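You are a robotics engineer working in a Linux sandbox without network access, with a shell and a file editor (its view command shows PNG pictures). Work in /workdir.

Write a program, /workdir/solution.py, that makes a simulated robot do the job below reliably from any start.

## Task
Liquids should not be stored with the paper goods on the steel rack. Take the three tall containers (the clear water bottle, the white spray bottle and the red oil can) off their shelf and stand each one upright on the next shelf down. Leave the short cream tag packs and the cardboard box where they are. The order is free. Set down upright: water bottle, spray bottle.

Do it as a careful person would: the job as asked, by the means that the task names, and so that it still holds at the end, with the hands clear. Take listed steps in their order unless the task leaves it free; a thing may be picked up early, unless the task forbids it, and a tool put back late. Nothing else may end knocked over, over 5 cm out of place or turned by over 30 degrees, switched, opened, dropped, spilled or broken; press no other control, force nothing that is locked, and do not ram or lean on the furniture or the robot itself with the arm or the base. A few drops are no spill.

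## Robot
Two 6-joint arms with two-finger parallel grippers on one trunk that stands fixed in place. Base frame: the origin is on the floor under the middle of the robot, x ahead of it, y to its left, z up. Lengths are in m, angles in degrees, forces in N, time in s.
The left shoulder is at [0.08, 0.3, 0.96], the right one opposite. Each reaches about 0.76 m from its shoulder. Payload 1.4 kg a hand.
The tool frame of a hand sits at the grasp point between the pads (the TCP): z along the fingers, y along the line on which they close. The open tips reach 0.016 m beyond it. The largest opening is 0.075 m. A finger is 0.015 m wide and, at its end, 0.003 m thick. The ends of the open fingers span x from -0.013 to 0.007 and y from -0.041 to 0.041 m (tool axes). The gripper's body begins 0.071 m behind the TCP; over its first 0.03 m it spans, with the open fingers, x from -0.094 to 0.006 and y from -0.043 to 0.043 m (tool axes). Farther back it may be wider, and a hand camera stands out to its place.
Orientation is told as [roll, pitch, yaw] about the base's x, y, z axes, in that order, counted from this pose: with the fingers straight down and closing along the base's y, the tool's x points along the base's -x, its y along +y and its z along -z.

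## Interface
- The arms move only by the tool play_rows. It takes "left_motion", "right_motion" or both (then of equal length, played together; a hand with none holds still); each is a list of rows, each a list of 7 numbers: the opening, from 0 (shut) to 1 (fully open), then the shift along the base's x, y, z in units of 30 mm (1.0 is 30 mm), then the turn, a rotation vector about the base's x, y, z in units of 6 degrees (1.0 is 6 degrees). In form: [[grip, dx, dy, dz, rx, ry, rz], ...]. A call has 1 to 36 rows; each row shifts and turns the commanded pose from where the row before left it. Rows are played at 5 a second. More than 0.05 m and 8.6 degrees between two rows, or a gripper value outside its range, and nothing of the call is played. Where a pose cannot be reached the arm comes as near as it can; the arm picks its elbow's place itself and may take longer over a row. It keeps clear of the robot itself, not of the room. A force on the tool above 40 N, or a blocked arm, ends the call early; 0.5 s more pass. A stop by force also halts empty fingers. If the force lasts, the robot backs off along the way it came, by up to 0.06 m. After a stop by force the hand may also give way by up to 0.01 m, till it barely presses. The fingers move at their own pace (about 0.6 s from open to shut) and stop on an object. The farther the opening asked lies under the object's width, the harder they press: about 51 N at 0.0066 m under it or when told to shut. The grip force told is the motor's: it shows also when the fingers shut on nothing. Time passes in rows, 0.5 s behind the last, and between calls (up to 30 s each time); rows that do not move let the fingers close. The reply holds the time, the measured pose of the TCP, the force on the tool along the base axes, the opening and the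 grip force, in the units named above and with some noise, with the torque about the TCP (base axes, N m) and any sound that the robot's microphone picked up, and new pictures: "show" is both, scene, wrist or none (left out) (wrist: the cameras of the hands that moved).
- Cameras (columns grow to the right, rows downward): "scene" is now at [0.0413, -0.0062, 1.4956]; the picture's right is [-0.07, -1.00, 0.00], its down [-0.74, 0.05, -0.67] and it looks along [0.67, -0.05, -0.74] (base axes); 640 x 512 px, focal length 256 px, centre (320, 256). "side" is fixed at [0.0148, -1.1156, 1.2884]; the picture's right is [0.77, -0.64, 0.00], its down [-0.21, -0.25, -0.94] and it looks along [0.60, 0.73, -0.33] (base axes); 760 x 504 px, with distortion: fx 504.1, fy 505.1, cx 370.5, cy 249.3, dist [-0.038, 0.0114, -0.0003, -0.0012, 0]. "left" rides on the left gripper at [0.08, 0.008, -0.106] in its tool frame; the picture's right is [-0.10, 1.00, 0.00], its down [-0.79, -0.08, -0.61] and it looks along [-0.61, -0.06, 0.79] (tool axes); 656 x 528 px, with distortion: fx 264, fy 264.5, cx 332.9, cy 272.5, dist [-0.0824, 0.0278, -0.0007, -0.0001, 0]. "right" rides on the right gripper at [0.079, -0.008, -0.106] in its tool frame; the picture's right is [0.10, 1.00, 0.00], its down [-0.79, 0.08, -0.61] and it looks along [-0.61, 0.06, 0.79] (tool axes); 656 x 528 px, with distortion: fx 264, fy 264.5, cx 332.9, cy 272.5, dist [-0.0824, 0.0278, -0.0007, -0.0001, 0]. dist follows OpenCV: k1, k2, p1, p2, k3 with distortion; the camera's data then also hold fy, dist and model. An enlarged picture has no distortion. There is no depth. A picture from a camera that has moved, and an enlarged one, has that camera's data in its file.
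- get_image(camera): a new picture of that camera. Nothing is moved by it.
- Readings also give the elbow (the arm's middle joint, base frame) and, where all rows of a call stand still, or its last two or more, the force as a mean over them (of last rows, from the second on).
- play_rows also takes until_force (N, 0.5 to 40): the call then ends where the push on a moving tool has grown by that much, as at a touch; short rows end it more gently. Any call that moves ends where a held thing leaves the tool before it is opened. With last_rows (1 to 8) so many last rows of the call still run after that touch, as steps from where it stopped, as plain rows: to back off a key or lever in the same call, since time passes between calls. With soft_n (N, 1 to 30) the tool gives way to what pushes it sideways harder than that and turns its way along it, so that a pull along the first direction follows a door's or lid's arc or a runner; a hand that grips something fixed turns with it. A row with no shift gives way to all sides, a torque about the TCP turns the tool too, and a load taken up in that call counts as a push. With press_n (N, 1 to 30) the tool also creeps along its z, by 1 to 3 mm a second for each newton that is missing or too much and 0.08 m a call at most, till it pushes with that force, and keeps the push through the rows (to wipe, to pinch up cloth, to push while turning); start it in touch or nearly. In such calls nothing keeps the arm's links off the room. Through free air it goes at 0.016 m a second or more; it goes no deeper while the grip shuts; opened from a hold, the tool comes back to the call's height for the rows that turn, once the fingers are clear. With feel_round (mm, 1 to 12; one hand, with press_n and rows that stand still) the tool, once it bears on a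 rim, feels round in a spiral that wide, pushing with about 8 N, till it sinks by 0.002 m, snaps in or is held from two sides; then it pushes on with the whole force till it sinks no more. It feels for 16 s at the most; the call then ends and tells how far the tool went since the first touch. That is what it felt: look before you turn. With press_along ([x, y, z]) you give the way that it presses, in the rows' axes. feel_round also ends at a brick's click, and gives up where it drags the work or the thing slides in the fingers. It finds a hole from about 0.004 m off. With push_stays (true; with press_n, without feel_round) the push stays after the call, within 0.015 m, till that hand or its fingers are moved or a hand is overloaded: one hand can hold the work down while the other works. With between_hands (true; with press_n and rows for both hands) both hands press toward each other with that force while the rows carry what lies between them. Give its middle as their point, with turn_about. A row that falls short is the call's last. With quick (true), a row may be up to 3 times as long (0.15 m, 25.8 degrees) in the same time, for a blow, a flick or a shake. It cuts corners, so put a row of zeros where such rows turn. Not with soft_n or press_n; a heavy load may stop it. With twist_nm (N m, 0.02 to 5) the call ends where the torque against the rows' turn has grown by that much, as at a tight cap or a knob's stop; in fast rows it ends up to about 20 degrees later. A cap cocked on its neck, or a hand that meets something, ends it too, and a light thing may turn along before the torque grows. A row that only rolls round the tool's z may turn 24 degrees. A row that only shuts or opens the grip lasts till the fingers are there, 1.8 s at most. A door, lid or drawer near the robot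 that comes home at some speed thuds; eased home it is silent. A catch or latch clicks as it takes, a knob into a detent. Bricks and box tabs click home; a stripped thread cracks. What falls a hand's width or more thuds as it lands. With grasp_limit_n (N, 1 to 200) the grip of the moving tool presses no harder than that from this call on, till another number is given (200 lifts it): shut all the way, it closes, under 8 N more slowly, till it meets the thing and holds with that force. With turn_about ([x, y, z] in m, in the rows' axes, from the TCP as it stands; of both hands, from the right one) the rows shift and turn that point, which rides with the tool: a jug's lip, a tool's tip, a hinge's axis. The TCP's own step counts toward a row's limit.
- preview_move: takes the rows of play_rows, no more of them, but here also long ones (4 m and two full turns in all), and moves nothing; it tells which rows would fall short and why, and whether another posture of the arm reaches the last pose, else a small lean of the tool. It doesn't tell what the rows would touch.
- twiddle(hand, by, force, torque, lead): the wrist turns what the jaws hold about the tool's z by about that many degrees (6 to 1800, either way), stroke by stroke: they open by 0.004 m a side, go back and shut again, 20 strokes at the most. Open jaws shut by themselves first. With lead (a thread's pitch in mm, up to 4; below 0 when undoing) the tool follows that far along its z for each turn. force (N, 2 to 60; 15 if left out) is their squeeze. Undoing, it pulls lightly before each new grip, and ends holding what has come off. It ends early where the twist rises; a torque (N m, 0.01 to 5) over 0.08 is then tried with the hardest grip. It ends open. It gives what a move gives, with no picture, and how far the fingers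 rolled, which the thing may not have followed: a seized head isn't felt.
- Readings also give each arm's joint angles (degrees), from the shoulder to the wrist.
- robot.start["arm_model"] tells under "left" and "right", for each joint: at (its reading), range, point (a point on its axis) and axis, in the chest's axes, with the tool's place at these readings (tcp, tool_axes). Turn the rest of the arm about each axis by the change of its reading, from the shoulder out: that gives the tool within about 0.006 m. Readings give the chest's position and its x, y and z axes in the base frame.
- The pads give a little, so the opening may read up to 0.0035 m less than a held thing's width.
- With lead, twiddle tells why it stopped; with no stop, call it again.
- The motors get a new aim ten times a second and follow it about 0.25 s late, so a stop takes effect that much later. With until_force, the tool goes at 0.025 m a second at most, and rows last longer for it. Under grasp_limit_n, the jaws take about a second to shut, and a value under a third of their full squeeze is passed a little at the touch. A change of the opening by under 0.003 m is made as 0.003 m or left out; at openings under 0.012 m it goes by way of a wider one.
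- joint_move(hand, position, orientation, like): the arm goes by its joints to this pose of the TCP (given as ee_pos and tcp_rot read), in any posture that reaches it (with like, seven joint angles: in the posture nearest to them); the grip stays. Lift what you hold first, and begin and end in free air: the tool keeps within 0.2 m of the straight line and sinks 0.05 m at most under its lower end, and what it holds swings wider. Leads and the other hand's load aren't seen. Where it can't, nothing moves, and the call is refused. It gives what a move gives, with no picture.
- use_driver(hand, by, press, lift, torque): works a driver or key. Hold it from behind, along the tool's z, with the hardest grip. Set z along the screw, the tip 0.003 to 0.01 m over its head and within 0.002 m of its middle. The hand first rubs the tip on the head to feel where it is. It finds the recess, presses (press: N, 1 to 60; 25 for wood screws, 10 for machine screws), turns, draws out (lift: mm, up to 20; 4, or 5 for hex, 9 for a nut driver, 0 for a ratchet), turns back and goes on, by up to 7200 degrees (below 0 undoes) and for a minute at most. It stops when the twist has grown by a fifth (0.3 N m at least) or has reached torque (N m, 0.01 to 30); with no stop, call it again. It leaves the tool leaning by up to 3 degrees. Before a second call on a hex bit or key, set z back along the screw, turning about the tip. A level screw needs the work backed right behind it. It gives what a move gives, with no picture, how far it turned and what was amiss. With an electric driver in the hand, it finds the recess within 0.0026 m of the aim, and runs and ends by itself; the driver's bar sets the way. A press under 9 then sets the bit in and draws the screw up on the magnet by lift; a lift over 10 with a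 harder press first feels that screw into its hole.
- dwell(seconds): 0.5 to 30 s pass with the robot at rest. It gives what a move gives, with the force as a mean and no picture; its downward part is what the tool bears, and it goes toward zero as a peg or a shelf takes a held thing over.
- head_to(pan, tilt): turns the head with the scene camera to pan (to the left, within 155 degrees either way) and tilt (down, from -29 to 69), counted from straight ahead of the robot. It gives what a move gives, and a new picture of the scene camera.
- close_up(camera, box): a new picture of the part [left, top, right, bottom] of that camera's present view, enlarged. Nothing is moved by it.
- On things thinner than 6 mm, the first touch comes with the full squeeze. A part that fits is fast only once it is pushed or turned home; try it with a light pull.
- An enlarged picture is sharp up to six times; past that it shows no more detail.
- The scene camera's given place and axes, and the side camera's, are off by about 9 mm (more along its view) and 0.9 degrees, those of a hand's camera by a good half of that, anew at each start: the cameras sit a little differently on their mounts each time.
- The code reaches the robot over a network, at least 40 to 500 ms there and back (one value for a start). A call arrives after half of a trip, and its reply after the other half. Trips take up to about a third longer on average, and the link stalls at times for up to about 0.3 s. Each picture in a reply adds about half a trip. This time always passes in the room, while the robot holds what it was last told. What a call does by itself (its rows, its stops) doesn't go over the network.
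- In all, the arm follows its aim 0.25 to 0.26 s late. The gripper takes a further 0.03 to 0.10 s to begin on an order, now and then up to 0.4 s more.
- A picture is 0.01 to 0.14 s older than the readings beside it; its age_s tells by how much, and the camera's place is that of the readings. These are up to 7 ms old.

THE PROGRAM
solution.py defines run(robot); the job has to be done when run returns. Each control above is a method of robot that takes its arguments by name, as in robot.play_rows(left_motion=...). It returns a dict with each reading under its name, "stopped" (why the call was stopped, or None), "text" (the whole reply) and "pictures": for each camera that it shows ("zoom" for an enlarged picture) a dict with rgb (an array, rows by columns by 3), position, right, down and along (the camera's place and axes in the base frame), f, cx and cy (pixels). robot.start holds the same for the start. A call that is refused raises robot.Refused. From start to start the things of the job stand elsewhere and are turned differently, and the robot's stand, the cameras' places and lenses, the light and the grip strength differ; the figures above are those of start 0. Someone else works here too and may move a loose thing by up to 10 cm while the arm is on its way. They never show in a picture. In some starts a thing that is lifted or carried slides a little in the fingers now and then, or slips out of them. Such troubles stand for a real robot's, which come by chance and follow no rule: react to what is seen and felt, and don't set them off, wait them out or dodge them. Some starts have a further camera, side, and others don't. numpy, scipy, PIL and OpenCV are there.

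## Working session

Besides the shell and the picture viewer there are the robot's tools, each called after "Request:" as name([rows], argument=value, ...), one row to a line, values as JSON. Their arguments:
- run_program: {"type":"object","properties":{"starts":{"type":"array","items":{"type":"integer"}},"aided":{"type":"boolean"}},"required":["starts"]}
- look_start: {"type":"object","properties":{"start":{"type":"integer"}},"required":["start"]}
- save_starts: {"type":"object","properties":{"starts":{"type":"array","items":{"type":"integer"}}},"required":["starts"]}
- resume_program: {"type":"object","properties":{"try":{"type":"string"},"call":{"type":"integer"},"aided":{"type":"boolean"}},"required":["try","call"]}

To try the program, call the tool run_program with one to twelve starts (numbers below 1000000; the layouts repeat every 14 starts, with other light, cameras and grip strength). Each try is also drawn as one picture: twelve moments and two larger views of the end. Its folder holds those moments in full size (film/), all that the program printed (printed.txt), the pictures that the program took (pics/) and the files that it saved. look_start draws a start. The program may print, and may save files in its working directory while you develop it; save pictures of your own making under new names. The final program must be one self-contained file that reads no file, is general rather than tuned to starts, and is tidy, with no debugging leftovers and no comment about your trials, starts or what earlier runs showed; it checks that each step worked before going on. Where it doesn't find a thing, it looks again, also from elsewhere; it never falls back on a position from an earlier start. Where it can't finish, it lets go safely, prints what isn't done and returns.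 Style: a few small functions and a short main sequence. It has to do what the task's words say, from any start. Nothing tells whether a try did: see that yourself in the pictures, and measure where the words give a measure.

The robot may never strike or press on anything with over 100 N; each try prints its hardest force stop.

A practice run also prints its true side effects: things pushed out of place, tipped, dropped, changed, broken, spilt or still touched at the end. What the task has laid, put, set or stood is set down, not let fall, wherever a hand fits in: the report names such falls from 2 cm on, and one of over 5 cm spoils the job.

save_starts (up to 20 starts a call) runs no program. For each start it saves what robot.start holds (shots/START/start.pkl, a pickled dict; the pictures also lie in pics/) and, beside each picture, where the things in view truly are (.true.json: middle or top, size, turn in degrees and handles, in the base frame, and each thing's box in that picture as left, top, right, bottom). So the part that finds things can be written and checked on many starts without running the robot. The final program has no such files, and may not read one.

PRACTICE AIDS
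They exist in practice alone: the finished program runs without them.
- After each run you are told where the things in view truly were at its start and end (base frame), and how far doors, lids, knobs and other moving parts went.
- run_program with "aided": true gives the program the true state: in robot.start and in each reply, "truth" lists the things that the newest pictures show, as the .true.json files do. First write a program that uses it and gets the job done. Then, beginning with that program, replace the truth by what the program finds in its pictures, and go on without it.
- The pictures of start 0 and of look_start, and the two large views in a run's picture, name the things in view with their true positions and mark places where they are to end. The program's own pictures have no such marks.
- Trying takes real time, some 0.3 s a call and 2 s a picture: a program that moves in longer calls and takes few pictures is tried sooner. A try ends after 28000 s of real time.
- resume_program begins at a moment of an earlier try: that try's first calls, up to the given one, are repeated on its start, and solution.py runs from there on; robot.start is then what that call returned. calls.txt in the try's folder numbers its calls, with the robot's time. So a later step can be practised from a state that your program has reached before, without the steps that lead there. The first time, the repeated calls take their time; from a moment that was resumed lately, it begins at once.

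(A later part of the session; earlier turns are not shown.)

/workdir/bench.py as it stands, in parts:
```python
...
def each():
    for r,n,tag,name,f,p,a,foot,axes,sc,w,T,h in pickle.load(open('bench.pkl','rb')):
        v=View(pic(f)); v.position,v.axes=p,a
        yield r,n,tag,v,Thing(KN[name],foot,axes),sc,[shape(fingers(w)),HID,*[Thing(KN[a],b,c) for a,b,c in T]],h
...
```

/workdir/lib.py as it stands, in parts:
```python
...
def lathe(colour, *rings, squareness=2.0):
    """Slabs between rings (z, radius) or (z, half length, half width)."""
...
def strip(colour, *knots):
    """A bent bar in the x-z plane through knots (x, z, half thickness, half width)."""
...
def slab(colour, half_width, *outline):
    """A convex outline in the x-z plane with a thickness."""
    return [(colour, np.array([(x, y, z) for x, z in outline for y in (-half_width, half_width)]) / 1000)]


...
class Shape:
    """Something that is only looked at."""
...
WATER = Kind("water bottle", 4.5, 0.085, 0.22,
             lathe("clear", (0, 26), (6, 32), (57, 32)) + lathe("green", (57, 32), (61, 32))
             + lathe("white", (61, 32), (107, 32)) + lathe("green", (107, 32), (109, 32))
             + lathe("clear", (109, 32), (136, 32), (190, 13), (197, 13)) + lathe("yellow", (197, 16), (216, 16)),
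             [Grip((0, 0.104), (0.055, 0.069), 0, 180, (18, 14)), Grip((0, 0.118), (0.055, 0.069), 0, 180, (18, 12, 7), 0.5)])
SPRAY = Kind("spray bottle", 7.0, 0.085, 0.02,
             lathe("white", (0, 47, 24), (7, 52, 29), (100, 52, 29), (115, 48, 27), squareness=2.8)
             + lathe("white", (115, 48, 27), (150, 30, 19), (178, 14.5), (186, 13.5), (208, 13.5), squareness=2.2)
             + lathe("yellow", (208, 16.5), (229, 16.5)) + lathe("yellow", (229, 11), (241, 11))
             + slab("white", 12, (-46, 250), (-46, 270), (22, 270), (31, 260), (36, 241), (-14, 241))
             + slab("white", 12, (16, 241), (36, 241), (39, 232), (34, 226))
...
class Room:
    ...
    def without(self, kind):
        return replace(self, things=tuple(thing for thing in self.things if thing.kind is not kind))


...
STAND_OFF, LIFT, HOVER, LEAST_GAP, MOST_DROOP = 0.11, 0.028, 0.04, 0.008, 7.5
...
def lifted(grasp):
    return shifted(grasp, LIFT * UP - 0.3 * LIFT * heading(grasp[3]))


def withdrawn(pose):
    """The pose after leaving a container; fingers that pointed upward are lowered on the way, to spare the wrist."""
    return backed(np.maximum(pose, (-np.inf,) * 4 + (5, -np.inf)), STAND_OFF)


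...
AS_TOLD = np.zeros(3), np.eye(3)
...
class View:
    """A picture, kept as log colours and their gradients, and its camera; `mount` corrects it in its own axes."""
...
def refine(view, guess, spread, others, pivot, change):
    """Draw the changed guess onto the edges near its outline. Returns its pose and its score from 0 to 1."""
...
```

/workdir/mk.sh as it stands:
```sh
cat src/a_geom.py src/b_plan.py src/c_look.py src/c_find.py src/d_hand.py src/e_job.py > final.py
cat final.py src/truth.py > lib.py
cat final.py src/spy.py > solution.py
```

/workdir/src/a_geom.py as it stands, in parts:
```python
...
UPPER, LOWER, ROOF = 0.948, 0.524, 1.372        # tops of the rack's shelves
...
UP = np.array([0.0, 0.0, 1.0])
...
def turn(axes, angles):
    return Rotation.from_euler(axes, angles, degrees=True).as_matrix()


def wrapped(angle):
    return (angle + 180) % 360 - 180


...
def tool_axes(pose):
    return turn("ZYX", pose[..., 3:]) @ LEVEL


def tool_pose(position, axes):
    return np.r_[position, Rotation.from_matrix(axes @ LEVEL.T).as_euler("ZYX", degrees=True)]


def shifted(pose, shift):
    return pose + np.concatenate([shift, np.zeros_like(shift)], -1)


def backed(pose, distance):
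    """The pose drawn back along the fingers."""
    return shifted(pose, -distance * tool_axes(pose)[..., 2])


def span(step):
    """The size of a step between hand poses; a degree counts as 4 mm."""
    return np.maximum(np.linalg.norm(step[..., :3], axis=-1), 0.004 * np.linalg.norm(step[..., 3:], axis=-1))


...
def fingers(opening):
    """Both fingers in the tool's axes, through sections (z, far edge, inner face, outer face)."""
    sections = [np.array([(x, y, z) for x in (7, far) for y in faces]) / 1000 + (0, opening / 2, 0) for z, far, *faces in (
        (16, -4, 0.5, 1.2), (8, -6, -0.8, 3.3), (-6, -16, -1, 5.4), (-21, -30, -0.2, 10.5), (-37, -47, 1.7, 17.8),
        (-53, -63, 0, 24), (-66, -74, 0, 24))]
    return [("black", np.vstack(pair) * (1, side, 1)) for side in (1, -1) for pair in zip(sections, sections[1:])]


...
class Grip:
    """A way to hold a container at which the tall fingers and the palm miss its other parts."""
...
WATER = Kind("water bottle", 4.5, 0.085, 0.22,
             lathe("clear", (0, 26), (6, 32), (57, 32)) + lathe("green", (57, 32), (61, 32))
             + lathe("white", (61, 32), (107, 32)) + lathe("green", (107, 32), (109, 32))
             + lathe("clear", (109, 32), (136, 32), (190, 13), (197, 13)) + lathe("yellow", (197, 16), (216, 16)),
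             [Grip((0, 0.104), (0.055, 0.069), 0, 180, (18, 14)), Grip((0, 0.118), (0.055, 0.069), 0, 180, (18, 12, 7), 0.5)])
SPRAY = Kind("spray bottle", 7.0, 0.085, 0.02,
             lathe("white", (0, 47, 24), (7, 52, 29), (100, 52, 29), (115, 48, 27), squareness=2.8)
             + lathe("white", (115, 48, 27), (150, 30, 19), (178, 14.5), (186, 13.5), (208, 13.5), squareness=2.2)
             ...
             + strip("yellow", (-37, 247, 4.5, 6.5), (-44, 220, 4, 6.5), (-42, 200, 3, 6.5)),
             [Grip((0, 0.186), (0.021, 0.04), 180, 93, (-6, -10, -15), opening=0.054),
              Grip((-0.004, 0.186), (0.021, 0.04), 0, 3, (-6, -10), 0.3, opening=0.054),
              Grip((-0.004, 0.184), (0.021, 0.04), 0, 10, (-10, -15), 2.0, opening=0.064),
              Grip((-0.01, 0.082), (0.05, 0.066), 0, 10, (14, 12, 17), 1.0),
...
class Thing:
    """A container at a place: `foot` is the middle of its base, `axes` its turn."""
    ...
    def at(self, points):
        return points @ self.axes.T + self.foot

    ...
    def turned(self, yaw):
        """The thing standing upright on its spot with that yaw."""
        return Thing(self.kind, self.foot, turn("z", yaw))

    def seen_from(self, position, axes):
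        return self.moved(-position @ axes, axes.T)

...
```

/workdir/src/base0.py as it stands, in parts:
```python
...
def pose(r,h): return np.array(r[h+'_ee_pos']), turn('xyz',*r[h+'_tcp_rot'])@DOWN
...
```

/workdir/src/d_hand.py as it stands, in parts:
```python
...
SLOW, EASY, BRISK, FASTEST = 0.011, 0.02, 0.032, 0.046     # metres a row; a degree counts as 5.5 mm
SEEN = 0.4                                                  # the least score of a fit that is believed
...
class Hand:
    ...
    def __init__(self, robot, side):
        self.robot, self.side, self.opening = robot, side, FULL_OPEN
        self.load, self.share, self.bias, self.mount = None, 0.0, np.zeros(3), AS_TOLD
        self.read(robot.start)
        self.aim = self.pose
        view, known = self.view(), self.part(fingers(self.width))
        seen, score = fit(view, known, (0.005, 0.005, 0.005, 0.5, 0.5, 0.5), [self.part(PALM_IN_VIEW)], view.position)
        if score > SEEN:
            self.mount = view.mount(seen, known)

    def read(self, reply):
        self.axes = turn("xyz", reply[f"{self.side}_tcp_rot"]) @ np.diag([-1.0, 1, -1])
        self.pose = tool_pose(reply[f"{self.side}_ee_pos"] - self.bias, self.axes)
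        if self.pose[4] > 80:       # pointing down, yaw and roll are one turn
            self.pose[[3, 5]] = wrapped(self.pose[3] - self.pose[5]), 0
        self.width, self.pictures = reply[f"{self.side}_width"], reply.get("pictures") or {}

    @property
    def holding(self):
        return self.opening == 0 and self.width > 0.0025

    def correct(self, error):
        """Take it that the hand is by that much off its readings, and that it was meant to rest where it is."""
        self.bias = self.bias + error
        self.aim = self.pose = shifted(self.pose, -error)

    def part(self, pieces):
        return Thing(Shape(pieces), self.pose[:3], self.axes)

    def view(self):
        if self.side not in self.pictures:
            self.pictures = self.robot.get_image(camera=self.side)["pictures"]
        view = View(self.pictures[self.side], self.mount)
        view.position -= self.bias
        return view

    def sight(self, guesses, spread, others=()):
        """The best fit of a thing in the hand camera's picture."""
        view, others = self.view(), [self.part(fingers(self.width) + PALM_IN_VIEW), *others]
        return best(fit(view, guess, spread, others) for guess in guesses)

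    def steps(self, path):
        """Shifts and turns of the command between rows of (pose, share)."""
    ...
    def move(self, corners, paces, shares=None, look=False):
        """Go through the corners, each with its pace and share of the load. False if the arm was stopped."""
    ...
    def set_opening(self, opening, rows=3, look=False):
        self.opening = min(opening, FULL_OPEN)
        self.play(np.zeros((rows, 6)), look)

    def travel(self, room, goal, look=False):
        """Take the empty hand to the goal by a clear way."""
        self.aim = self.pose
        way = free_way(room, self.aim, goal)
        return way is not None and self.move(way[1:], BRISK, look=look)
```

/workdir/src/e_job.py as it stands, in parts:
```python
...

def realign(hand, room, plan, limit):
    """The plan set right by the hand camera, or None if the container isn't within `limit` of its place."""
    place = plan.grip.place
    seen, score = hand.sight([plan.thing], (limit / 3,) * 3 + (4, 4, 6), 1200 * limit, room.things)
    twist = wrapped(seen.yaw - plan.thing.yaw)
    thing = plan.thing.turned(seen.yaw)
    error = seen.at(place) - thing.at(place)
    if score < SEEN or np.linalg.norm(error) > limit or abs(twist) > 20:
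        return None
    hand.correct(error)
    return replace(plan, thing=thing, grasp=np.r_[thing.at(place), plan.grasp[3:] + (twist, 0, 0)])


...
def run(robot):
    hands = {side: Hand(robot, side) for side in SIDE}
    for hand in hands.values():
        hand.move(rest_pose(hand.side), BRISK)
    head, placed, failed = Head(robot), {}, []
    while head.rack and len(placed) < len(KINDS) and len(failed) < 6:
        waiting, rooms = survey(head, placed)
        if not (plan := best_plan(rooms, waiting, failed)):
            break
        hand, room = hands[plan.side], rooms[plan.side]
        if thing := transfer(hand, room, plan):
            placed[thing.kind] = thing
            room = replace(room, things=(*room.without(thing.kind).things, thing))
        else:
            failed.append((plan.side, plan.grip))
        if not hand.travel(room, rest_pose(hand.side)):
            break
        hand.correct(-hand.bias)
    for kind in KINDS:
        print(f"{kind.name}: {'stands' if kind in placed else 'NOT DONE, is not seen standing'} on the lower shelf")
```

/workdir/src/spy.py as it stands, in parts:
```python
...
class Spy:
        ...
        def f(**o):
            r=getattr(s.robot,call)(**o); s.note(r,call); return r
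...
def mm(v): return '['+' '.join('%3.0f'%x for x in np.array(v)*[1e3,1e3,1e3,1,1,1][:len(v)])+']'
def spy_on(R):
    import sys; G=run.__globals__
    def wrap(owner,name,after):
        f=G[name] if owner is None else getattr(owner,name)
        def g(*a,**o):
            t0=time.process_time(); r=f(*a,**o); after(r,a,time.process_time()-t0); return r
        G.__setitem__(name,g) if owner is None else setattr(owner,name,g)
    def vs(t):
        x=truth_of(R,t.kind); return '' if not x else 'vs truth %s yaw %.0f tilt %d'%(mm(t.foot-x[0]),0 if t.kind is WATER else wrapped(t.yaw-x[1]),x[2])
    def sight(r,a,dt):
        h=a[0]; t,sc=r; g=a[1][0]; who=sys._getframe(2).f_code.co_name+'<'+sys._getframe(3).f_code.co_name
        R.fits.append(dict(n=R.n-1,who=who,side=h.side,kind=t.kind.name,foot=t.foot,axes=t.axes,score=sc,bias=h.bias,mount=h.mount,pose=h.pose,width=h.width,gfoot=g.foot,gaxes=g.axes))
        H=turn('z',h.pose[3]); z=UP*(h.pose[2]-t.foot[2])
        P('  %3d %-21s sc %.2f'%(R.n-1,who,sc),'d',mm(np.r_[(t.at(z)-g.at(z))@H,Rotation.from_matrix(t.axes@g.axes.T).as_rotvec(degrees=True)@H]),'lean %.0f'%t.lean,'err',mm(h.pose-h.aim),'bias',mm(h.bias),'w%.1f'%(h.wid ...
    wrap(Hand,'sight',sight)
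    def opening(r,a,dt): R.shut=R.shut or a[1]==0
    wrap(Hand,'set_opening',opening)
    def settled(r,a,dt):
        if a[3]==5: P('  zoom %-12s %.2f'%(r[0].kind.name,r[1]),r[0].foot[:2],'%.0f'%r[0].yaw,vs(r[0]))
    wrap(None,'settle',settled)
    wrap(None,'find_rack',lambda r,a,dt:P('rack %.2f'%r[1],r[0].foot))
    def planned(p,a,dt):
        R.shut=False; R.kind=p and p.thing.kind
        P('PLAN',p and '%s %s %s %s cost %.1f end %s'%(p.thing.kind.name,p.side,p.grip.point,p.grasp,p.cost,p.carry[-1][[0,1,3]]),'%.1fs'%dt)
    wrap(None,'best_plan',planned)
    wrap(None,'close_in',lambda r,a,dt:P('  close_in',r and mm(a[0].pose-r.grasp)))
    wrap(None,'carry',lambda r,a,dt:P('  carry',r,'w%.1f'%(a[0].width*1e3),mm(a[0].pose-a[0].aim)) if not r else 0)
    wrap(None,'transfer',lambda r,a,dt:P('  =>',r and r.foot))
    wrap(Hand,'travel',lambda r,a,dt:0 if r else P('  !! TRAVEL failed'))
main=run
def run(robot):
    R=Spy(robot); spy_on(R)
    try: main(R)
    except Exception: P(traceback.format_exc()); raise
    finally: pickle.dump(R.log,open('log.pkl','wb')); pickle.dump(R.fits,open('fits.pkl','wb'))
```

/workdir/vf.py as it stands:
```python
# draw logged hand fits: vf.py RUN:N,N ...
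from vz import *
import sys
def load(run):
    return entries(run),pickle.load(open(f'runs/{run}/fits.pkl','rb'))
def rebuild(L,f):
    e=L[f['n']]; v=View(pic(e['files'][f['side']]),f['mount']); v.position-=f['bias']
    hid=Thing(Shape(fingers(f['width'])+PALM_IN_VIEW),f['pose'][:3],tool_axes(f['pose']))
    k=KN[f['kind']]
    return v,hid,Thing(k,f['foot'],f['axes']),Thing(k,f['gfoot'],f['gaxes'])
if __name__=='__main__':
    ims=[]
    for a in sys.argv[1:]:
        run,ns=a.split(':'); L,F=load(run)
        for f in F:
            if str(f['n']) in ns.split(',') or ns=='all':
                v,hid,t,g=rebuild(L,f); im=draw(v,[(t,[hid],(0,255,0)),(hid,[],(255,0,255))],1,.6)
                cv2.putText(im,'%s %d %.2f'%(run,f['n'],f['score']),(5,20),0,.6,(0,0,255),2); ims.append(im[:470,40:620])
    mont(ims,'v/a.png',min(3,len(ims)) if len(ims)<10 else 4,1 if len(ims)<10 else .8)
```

View /workdir/v/a.png

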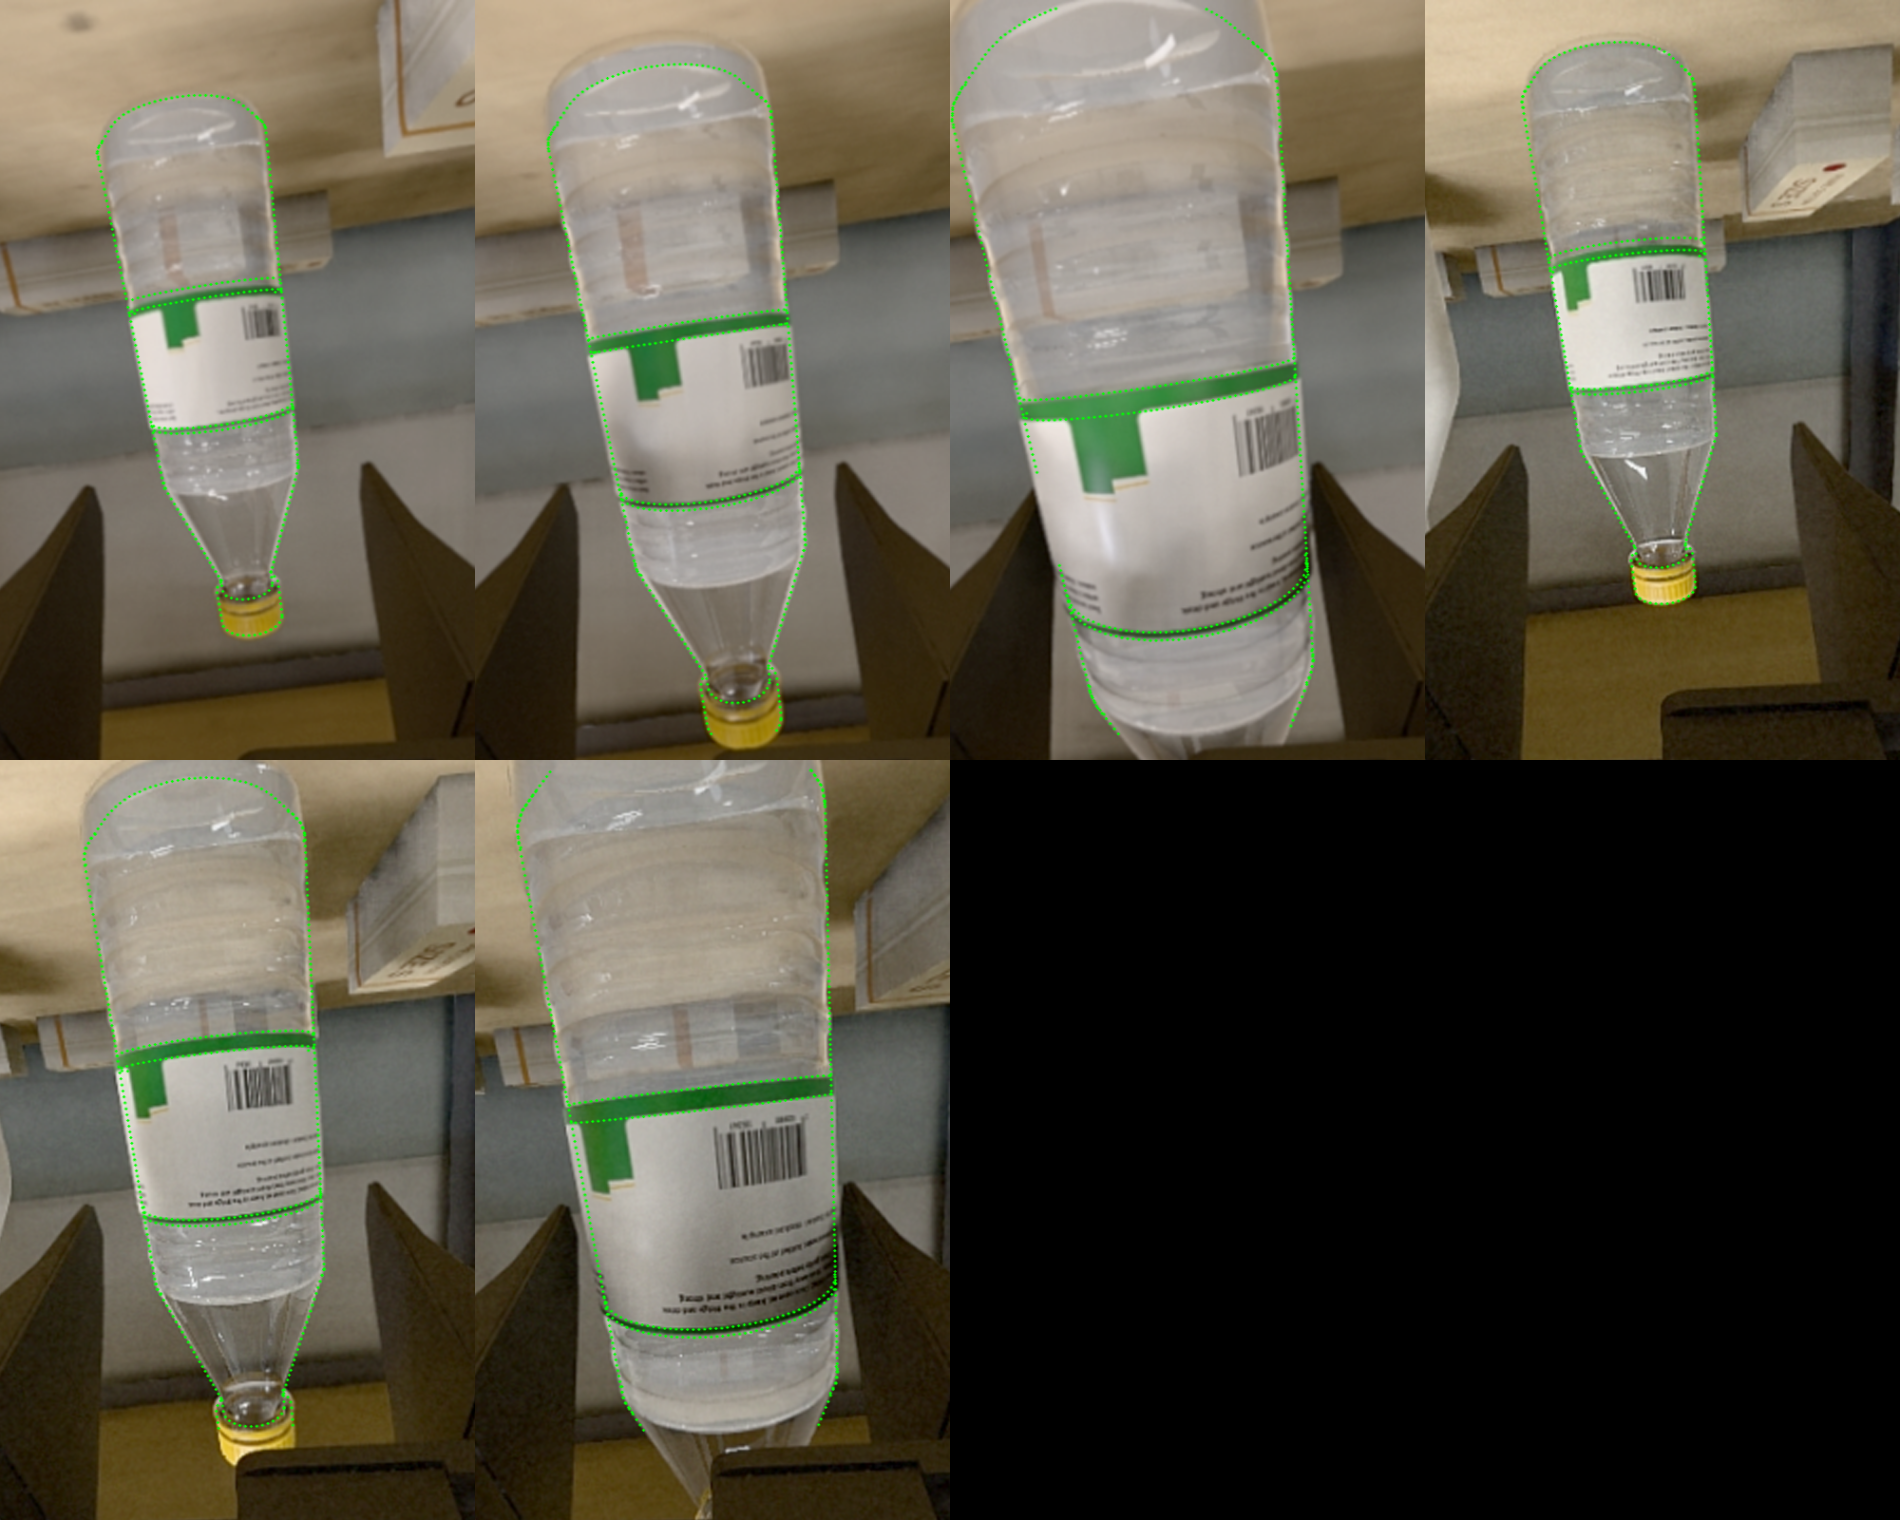

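```bash
cd /workdir && cat > w9.py <<'E'
from bench import *
def water(lab=57,g1=4,lh=50,g2=2,sh=136,nz=190,nr=13,cz=197,cr=16,top=213,r=32,lr=32,br=26,bz=6,sr=32):
    return (lathe("clear", (0, br), (bz, r), (lab, r)) + lathe("green", (lab, lr), (lab+g1, lr))
             + lathe("white", (lab+g1, lr), (lab+lh, lr)) + lathe("green", (lab+lh, lr), (lab+lh+g2, lr))
             + lathe("clear", (lab+lh+g2, r), (sh, sr), (nz, nr), (cz, nr)) + lathe("yellow", (cz, cr), (top, cr)))
def spray(a=52,b=29,q=2.8,z1=100,z2=115,a2=48,b2=27,q2=2.2,z3=150,a3=30,b3=19,z4=178,r4=14.5,nr=13.5,c0=208,c1=229,cr=16.5,tx=-44,tz=200,hw=12,hz=250,nx=-59,bx=36):
    return (lathe("white", (0, a-5, b-5), (7, a, b), (z1, a, b), (z2, a2, b2), squareness=q)
             + lathe("white", (z2, a2, b2), (z3, a3, b3), (z4, r4), (186, nr), (c0, nr), squareness=q2)
             + lathe("yellow", (c0, cr), (c1, cr)) + lathe("yellow", (c1, 11), (241, 11))
             + slab("white", hw, (-46, hz), (-46, 270), (22, 270), (31, 260), (bx, 241), (-14, 241))
             + slab("white", hw, (16, 241), (bx, 241), (bx+3, 232), (bx-2, 226))
             + slab("yellow", 8, (nx, 251), (nx, 267), (-46, 267), (-46, 251))
             + strip("yellow", (-37, 247, 4.5, 6.5), (tx, 220, 4, 6.5), (-42, tz, 3, 6.5)))
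import inspect
kind,make={'w':(WATER,water),'s':(SPRAY,spray)}[sys.argv[1]]
P={k:p.default for k,p in inspect.signature(make).parameters.items()}
if kind is WATER: P.update(lab=60,sh=137)
D=[[v,ref,o[:2]] for r,n,tag,v,ref,sc,o,h in each() if ref.kind is kind and tag!='open']
def ev(P,keep=False):
    K=Shape(make(**P)); K.balance=kind.balance; out=[]
    for d in D:
        v,g,o=d; g=replace(g,kind=K); f,s=refine(v,g,np.array([.004,.004,.004,3,3,3]),o,g.centre,np.zeros(6)); out.append(s)
        if keep: d[1]=f
    return np.mean(out)
ev(P,True); cur=ev(P,True); print(len(D),cur)
for it,st in enumerate((2,1,1,.5)):
    for k in P:
        if k=='top': continue
        d=st*(.15 if k[0]=='q' else .5 if k in('g1','g2','nr','cr','r','lr','sr','b','r4','hw') else 1)*(2 if k in('z1','z2','z3','z4','sh','nz') else 1)
        for sg in(1,-1):
            moved=False
            while (s:=ev({**P,k:P[k]+sg*d}))>cur+.0004: P[k]+=sg*d; cur=s; moved=True
            if moved: cur=ev(P,True); break
    print(round(cur,3),P,flush=True)
E
export OMP_NUM_THREADS=1; (timeout 560 python w9.py s > o2.txt) & timeout 560 python w9.py w; wait; cat o2.txt
```

```text
20 0.6613028278092931
0.744 {'lab': 60, 'g1': 4, 'lh': 48, 'g2': 2, 'sh': 133, 'nz': 186, 'nr': 13, 'cz': 195, 'cr': 16, 'top': 213, 'r': 31.0, 'lr': 32, 'br': 30, 'bz': 4, 'sr': 32}
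0.758 {'lab': 57, 'g1': 4, 'lh': 48, 'g2': 2, 'sh': 133, 'nz': 186, 'nr': 13, 'cz': 195, 'cr': 16, 'top': 213, 'r': 31.0, 'lr': 32, 'br': 30, 'bz': 4, 'sr': 32}
0.758 {'lab': 57, 'g1': 4, 'lh': 48, 'g2': 2, 'sh': 133, 'nz': 186, 'nr': 13, 'cz': 195, 'cr': 16, 'top': 213, 'r': 31.0, 'lr': 32, 'br': 30, 'bz': 4, 'sr': 32}
0.759 {'lab': 57, 'g1': 4, 'lh': 48, 'g2': 2, 'sh': 133, 'nz': 186, 'nr': 13, 'cz': 195.5, 'cr': 16, 'top': 213, 'r': 31.0, 'lr': 32, 'br': 30, 'bz': 4, 'sr': 32}
20 0.7602232961879499
0.804 {'a': 52, 'b': 29, 'q': 2.2, 'z1': 100, 'z2': 115, 'a2': 48, 'b2': 27, 'q2': 2.2, 'z3': 150, 'a3': 30, 'b3': 19, 'z4': 182, 'r4': 14.5, 'nr': 13.5, 'c0': 210, 'c1': 229, 'cr': 16.5, 'tx': -44, 'tz': 202, 'hw': 12, 'hz': 252, 'nx': -59, 'bx': 36}
0.807 {'a': 52, 'b': 29, 'q': 2.2, 'z1': 100, 'z2': 115, 'a2': 48, 'b2': 27, 'q2': 2.2, 'z3': 150, 'a3': 30, 'b3': 19, 'z4': 182, 'r4': 14.5, 'nr': 13.5, 'c0': 210, 'c1': 228, 'cr': 16.5, 'tx': -44, 'tz': 202, 'hw': 12, 'hz': 251, 'nx': -58, 'bx': 36}
0.809 {'a': 52, 'b': 29, 'q': 2.2, 'z1': 102, 'z2': 115, 'a2': 48, 'b2': 27, 'q2': 2.2, 'z3': 150, 'a3': 30, 'b3': 19, 'z4': 182, 'r4': 14.5, 'nr': 13.5, 'c0': 210, 'c1': 228, 'cr': 16.5, 'tx': -44, 'tz': 202, 'hw': 12, 'hz': 251, 'nx': -58, 'bx': 36}
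0.809 {'a': 52, 'b': 29, 'q': 2.2, 'z1': 102, 'z2': 115, 'a2': 48, 'b2': 27, 'q2': 2.2, 'z3': 150, 'a3': 30, 'b3': 19, 'z4': 182, 'r4': 14.5, 'nr': 13.5, 'c0': 210, 'c1': 228, 'cr': 16.5, 'tx': -44, 'tz': 202, 'hw': 12, 'hz': 251, 'nx': -58, 'bx': 36}
```

```bash
cd /workdir && python - <<'E'
s=open('src/a_geom.py').read()
a=s.index('             lathe("clear", (0, 26)'); b=s.index('             [Grip((0, 0.104)')
s=s[:a]+'''             lathe("clear", (0, 30), (4, 31), (57, 31)) + lathe("green", (57, 32), (61, 32))
             + lathe("white", (61, 32), (105, 32)) + lathe("green", (105, 32), (107, 32))
             + lathe("clear", (107, 31), (133, 32), (186, 13), (195, 13)) + lathe("yellow", (195, 16), (213, 16)),
'''+s[b:]
a=s.index('             lathe("white", (0, 47, 24)'); b=s.index('             [Grip((0, 0.186)')
s=s[:a]+'''             lathe("white", (0, 47, 24), (7, 52, 29), (102, 52, 29), (115, 48, 27), (150, 30, 19), (182, 14.5), (186, 13.5),
                   (210, 13.5), squareness=2.2)
             + lathe("yellow", (210, 16.5), (228, 16.5)) + lathe("yellow", (228, 11), (241, 11))
             + slab("white", 12, (-46, 251), (-46, 270), (22, 270), (31, 260), (36, 241), (-14, 241))
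             + slab("white", 12, (16, 241), (36, 241), (39, 232), (34, 226))
             + slab("yellow", 8, (-58, 251), (-58, 267), (-46, 267), (-46, 251))
             + strip("yellow", (-37, 247, 4.5, 6.5), (-44, 220, 4, 6.5), (-42, 202, 3, 6.5)),
'''+s[b:]
s=s.replace("Grip((0, 0.186)","Grip((0, 0.188)").replace("Grip((-0.004, 0.186)","Grip((-0.004, 0.188)").replace("Grip((-0.004, 0.184)","Grip((-0.004, 0.186)")
s=s.replace("Grip((0, 0.104)","Grip((0, 0.102)").replace("Grip((0, 0.118)","Grip((0, 0.116)")
open('src/a_geom.py','w').write(s)

s=open('src/d_hand.py').read()
s=s.replace("None, 0.0, np.zeros(3), AS_TOLD","None, 0.0, np.zeros(6), AS_TOLD")
a=s.index('    def read(self, reply):'); b=s.index('    def sight(')
s=s[:a]+'''    def read(self, reply):
        self.told = np.array(reply[f"{self.side}_ee_pos"]), turn("xyz", reply[f"{self.side}_tcp_rot"]) * (-1, 1, -1)
        self.pose = tool_pose(*self.told) - self.bias
        if self.pose[4] > 80:       # pointing down, yaw and roll are one turn
            self.pose[[3, 5]] = wrapped(self.pose[3] - self.pose[5]), 0
        self.width, self.pictures = reply[f"{self.side}_width"], reply.get("pictures") or {}

    @property
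    def frame(self):
        return self.pose[:3], tool_axes(self.pose)

    @property
    def holding(self):
        return self.opening == 0 and self.width > 0.0025

    def correct(self, pose):
        """Take it that the hand truly rests at that pose."""
        self.bias = self.bias + self.pose - pose
        self.aim = self.pose = pose

    def part(self, pieces):
        return Thing(Shape(pieces), *self.frame)

    def view(self):
        if self.side not in self.pictures:
            self.pictures = self.robot.get_image(camera=self.side)["pictures"]
        view = View(self.pictures[self.side], self.mount)
        camera = Thing(None, view.position, view.axes).seen_from(*self.told).moved(*self.frame)
        view.position, view.axes = camera.foot, camera.axes
        return view

'''+s[b:]
open('src/d_hand.py','w').write(s)

s=open('src/e_job.py').read()
a=s.index('def realign(')
s=s[:a]+'''def realign(hand, room, plan, spread, gain):
    """Correct the hand by how its camera sees the container, its turn with that gain. False if it isn't in its place."""
    known, place = plan.thing, plan.grip.place
    seen, score = hand.sight([known], (spread,) * 3 + (3.5,) * 3, room.things)
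    error, twist = seen.at(place) - known.at(place), Rotation.from_matrix(known.axes @ seen.axes.T)
    if score < SEEN or np.hypot(*error[:2]) > 2.5 * spread or np.degrees(twist.magnitude()) > 15:
        return False
    untwist = (twist**gain).as_matrix()
    hand.correct(tool_pose(known.at(place) + untwist @ (hand.pose[:3] - seen.at(place)), untwist @ tool_axes(hand.pose)))
    return True


def close_in(hand, room, plan):
    """Lead the open fingers from the stand-off round the container.

    The joints' friction spoils short moves, so a miss is put right by drawing back and coming in again.
    """
    spread, gain = 0.018, 0.7
    for start, end in ((STAND_OFF - 0.015, 0.05), (0.045, 0), (0.035, 0), (0.035, 0), (0.035, 0)):
        if not realign(hand, room, plan, spread, gain):
            return False
        if np.all(np.abs((hand.pose - plan.grasp)[:3] @ turn("z", plan.grasp[3])) < (0.006, 0.005, 0.004)):
            return True
        if not hand.move([backed(plan.grasp, start), backed(plan.grasp, end)], SLOW, look=True):
            return False
        spread, gain = 0.007, 0.7 if end else 0
    return realign(hand, room, plan, spread, gain) and np.linalg.norm((hand.pose - plan.grasp)[:3]) < 0.009


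def watch_load(hand):
    """Find the load again in the hand camera; it may have slid or swung in the fingers."""
    guess = hand.load.moved(*hand.frame)
    seen, score = hand.sight([guess.moved(-slide * guess.axes[:, 2]) for slide in (0, 0.05)], (0.004, 0.004, 0.015, 3, 3, 2))
    if score > SEEN:
        hand.load = seen.seen_from(*hand.frame)
    return hand.load.moved(*hand.frame)


def standing(pose, load, foot):
    """The hand pose, turned little from `pose`, that stands the load upright on that foot."""
    tilt = Rotation.align_vectors(UP, tool_axes(pose) @ load.axes[:, 2])[0].as_rotvec(degrees=True)
    lean = np.linalg.norm(tilt) + 1e-9
    axes = Rotation.from_rotvec(tilt * np.clip(lean - 2, 0, 12) / lean, degrees=True).as_matrix() @ tool_axes(pose)
    return tool_pose(foot - axes @ load.foot, axes)


def leg_at(corners, pose):
    return int(np.argmin([span(np.linspace(a, b, 30) - pose).min() for a, b in zip(corners, corners[1:])]))


def carry(hand, corners, paces, shares):
    """Bring the load through the corners, going on after a stop. False if it is lost or the way stays blocked."""
    corners, passed = np.vstack([hand.aim, corners]), 0
    for _ in range(3):
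        if hand.move(corners[passed + 1:], paces[passed:], shares[passed:], look=True) or not hand.holding:
            return hand.holding
        passed += leg_at(corners[passed:], hand.pose)
    return False


def set_down(hand, way, end):
    """Carry the load along the way and lower it until the shelf bears it, upright. Returns it as it stands, or None."""
    end = shifted(end, -0.006 * UP)
    if not carry(hand, [*way, end, end], [BRISK] * len(way) + [SLOW, EASY], [1] * len(way) + [1, 0]):
        return None
    for _ in range(4):
        thing = watch_load(hand)
        if hand.pose[2] > hand.aim[2] - 0.003 and thing.lean < 6:
            break
        hand.move(standing(hand.pose, hand.load, thing.foot - 0.006 * UP), SLOW, 0.0, look=True)
    hand.move(np.r_[hand.pose[:3], hand.aim[3:]], SLOW)
    return hand.load.moved(*hand.frame)


def deliver(hand, plan):
    """Carry the gripped container down, or back if the way is blocked. Returns it as it stands, or None."""
    hand.load, thing = plan.thing.seen_from(*hand.frame), None
    if carry(hand, [hand.aim, lifted(hand.aim), *plan.carry[1:3]], [EASY, SLOW, EASY, BRISK], [1] * 4):
        watch_load(hand)
        end = shifted(plan.carry[-1], -HOVER * UP)
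        change = standing(end, hand.load, end[:3] + tool_axes(end) @ plan.load.foot) - end
        thing = set_down(hand, [shifted(plan.carry[3], change[2] * UP), *plan.carry[4:] + change], end + change)
    if hand.holding and not thing:
        thing = set_down(hand, plan.carry[leg_at(plan.carry, hand.pose)::-1], plan.grasp)
    return thing


def let_go(hand, opening):
    hand.load, hand.share = None, 0.0
    hand.set_opening(hand.width + 0.008)
    hand.set_opening(opening)
    hand.aim = hand.pose


def transfer(hand, room, plan):
    """Move one container. Returns it as it is then seen to stand on the lower shelf, or None."""
    others = room.without(plan.thing.kind)
    hand.opening = plan.grip.opening
    if not hand.travel(room, backed(plan.grasp, STAND_OFF), look=True):
        return None
    if not close_in(hand, others, plan):
        hand.move(backed(hand.aim, max(0, STAND_OFF - np.linalg.norm((hand.aim - plan.grasp)[:3]))), SLOW)
        return None
    hand.set_opening(0, 5)
    thing = deliver(hand, plan) if plan.grip.widths[0] < hand.width < plan.grip.widths[1] else None
    let_go(hand, plan.grip.opening)
    if hand.pose[0] > room.front - 0.03:
        hand.move(withdrawn(hand.aim), SLOW, look=True)
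    if not thing or thing.foot[2] > UPPER - 0.1:
        return None
    seen, score = hand.sight([thing.turned(thing.yaw)], (0.01, 0.01, 0.01, 3, 3, 6), others.things)
    return Thing(seen.kind, np.r_[seen.foot[:2], LOWER]).turned(seen.yaw) if score > SEEN else None


'''+s[s.index('def run(robot)'):]
s=s.replace("hand.correct(-hand.bias)","hand.correct(hand.pose + hand.bias)")
open('src/e_job.py','w').write(s)
s=open('src/spy.py').read()
s=s.replace("mount=h.mount,","mount=h.mount,cam=(h.view().position,h.view().axes),").replace("P('  close_in',r and mm(a[0].pose-r.grasp))","P('  close_in',r,mm(a[0].pose-a[2].grasp))")
s=s.replace("who=sys._getframe(2).f_code.co_name+'<'+sys._getframe(3).f_code.co_name","who=sys._getframe(2).f_code.co_name; who=sys._getframe(3).f_code.co_name if who=='watch_load' else who").replace("%-21s","%-8s")
s=s.replace("'bias',mm(h.bias),","")
s=s.replace("mm(a[0].pose-a[2].grasp))","mm(a[0].pose-a[2].grasp),'bias',mm(a[0].bias))")
s=s.replace("'vs truth %s yaw %.0f tilt %d'","'T %s y%.0f t%d'")
open('src/spy.py','w').write(s)
s=open('vf.py').read()
s=s.replace("v.position-=f['bias']","v.position,v.axes=f['cam']")
open('vf.py','w').write(s)
E
sh mk.sh; python -c "import lib"; export OMP_NUM_THREADS=1; python w5.py 6 7 11 13 19 24 27
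```

```text
 6 rack 0.66 [-3. -8.] | w 0.39 [ 3. -3.]    0 | s 0.67 [-4. -8.]   -3 | o 0.57 [ 1. -8.]    0 2.3s
 7 rack 0.67 [-7. -4.] | w 0.63 [-4. -1.]    0 | s 0.43 [-4. -3.]   -0 | o 0.61 [-3. -2.]   -0 2.2s
11 rack 0.67 [15. -3.] | w 0.64 [20. -2.]    0 | s 0.71 [11. -3.]   -2 | o 0.60 [17. -3.]    0 2.3s
13 rack 0.65 [ -3. -12.] | w 0.35 [ 1. -8.]    0 | s 0.62 [ -3. -13.]    3 | o 0.58 [ -4. -13.]   -3 2.2s
19 rack 0.65 [ 9. -3.] | w 0.59 [12. -1.]    0 | s 0.60 [10. -2.]   -0 | o 0.57 [ 5. -2.]  167 2.2s
24 rack 0.65 [-2.  4.] | w 0.65 [4. 9.]    0 | s 0.66 [-3.  6.]   -2 | o 0.54 [-4.  6.] -170 2.1s
27 rack 0.61 [-18. -10.] | w 0.42 [-13.  -6.]    0 | s 0.63 [-18. -11.]    2 | o 0.60 [-18. -10.]   -1 2.1s
```

Request:
run_program(starts=[3,34,35], aided=true)

```text
start 3: the program ran to its end; ended at 201 s after 61 calls; force stops 0; side effects: spray tipped; picture: runs/020_start3/film.png
truly, at the start (base frame, m): water bottle middle [0.593, 0.158, 1.054], turned 135.0 degrees; fourth rack shelf top [0.715, -0.1, 0.524], turned -90.0 degrees; spray bottle middle [0.7, 0.035, 1.083], turned -104.0 degrees; oil can middle [0.633, -0.131, 1.041], turned -11.0 degrees; small tag pack middle [0.58, 0.333, 0.966], turned -4.0 degrees; small tag pack middle [0.58, 0.248, 0.966], turned -3.0 degrees; extra large tag pack middle [0.58, -0.262, 0.966], turned 3.0 degrees; lid middle [0.593, 0.158, 1.158], turned 135.0 degrees; packing carton middle [0.677, -0.482, 1.008], turned -90.0 degrees; hand brush middle [0.59, -0.4, 0.563], turned -90.0 degrees
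truly, at the end (base frame, m): water bottle middle [0.616, 0.238, 0.63], turned 106.0 degrees; fourth rack shelf top [0.715, -0.1, 0.524], turned -90.0 degrees; spray bottle middle [0.771, -0.136, 0.551], turned -90.0 degrees; oil can middle [0.7, -0.005, 0.617], turned 20.0 degrees; small tag pack middle [0.58, 0.333, 0.966], turned -4.0 degrees; small tag pack middle [0.58, 0.248, 0.966], turned -3.0 degrees; extra large tag pack middle [0.58, -0.262, 0.966], turned 3.0 degrees; packing carton middle [0.677, -0.482, 1.008], turned -90.0 degrees; masking tape middle [0.576, 0.392, 1.384], turned -76.0 degrees; lid middle [0.616, 0.238, 0.734], turned 106.0 degrees
truly, parts that move: spray bottle trigger turns from 0 (shut) to 20 (open) degrees: -0 at the start, -0 to -0 on the way, -0 at the end
water bottle: stands on the lower shelf
spray bottle: NOT DONE, is not seen standing on the lower shelf
oil can: stands on the lower shelf

start 34: the program ran to its end; ended at 158 s after 46 calls; force stops 0; side effects: none; picture: runs/020_start34/film.png
truly, at the start (base frame, m): water bottle middle [0.694, 0.177, 1.054], turned 109.0 degrees; fourth rack shelf top [0.715, -0.15, 0.524], turned -90.0 degrees; spray bottle middle [0.567, 0.109, 1.083], turned 148.0 degrees; oil can middle [0.605, -0.053, 1.041], turned -17.0 degrees; small tag pack middle [0.58, 0.345, 0.966], turned -3.0 degrees; small tag pack middle [0.58, 0.43, 0.966], turned -4.0 degrees; extra large tag pack middle [0.58, -0.165, 0.966], turned 3.0 degrees
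truly, at the end (base frame, m): water bottle middle [0.62, 0.179, 0.63], turned 115.0 degrees; fourth rack shelf top [0.715, -0.15, 0.524], turned -90.0 degrees; spray bottle middle [0.634, -0.062, 0.659], turned 155.0 degrees; oil can middle [0.627, -0.169, 0.617], turned -36.0 degrees; small tag pack middle [0.58, 0.345, 0.966], turned -3.0 degrees; small tag pack middle [0.58, 0.43, 0.966], turned -4.0 degrees; extra large tag pack middle [0.58, -0.165, 0.966], turned 3.0 degrees; packing carton middle [0.677, -0.532, 1.008], turned -90.0 degrees; masking tape middle [0.576, 0.342, 1.384], turned -76.0 degrees
truly, parts that move: spray bottle trigger turns from 0 (shut) to 20 (open) degrees: -0 at the start, -0 to -0 on the way, -0 at the end
water bottle: stands on the lower shelf
spray bottle: stands on the lower shelf
oil can: stands on the lower shelf

start 35: the program ran to its end; ended at 157 s after 46 calls; force stops 0; side effects: none; picture: runs/020_start35/film.png
truly, at the start (base frame, m): water bottle middle [0.527, 0.14, 1.054], turned -137.0 degrees; fourth rack shelf top [0.715, -0.15, 0.524], turned -90.0 degrees; spray bottle middle [0.642, 0.13, 1.083], turned 173.0 degrees; oil can middle [0.593, -0.049, 1.041], turned 3.0 degrees; small tag pack middle [0.58, 0.329, 0.966], turned -3.0 degrees; small tag pack middle [0.58, 0.414, 0.966], turned -4.0 degrees; extra large tag pack middle [0.58, -0.181, 0.966], turned 3.0 degrees; lid middle [0.527, 0.14, 1.158], turned -137.0 degrees
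truly, at the end (base frame, m): water bottle middle [0.615, 0.209, 0.63], turned -164.0 degrees; fourth rack shelf top [0.715, -0.15, 0.524], turned -90.0 degrees; spray bottle middle [0.637, -0.052, 0.659], turned 174.0 degrees; oil can middle [0.612, -0.177, 0.617], turned -60.0 degrees; small tag pack middle [0.58, 0.329, 0.966], turned -3.0 degrees; small tag pack middle [0.58, 0.414, 0.966], turned -4.0 degrees; extra large tag pack middle [0.58, -0.181, 0.966], turned 3.0 degrees; packing carton middle [0.677, -0.532, 1.008], turned -90.0 degrees; masking tape middle [0.576, 0.342, 1.384], turned -76.0 degrees
truly, parts that move: spray bottle trigger turns from 0 (shut) to 20 (open) degrees: -0 at the start, -0 to -0 on the way, -0 at the end
water bottle: stands on the lower shelf
spray bottle: stands on the lower shelf
oil can: stands on the lower shelf
```

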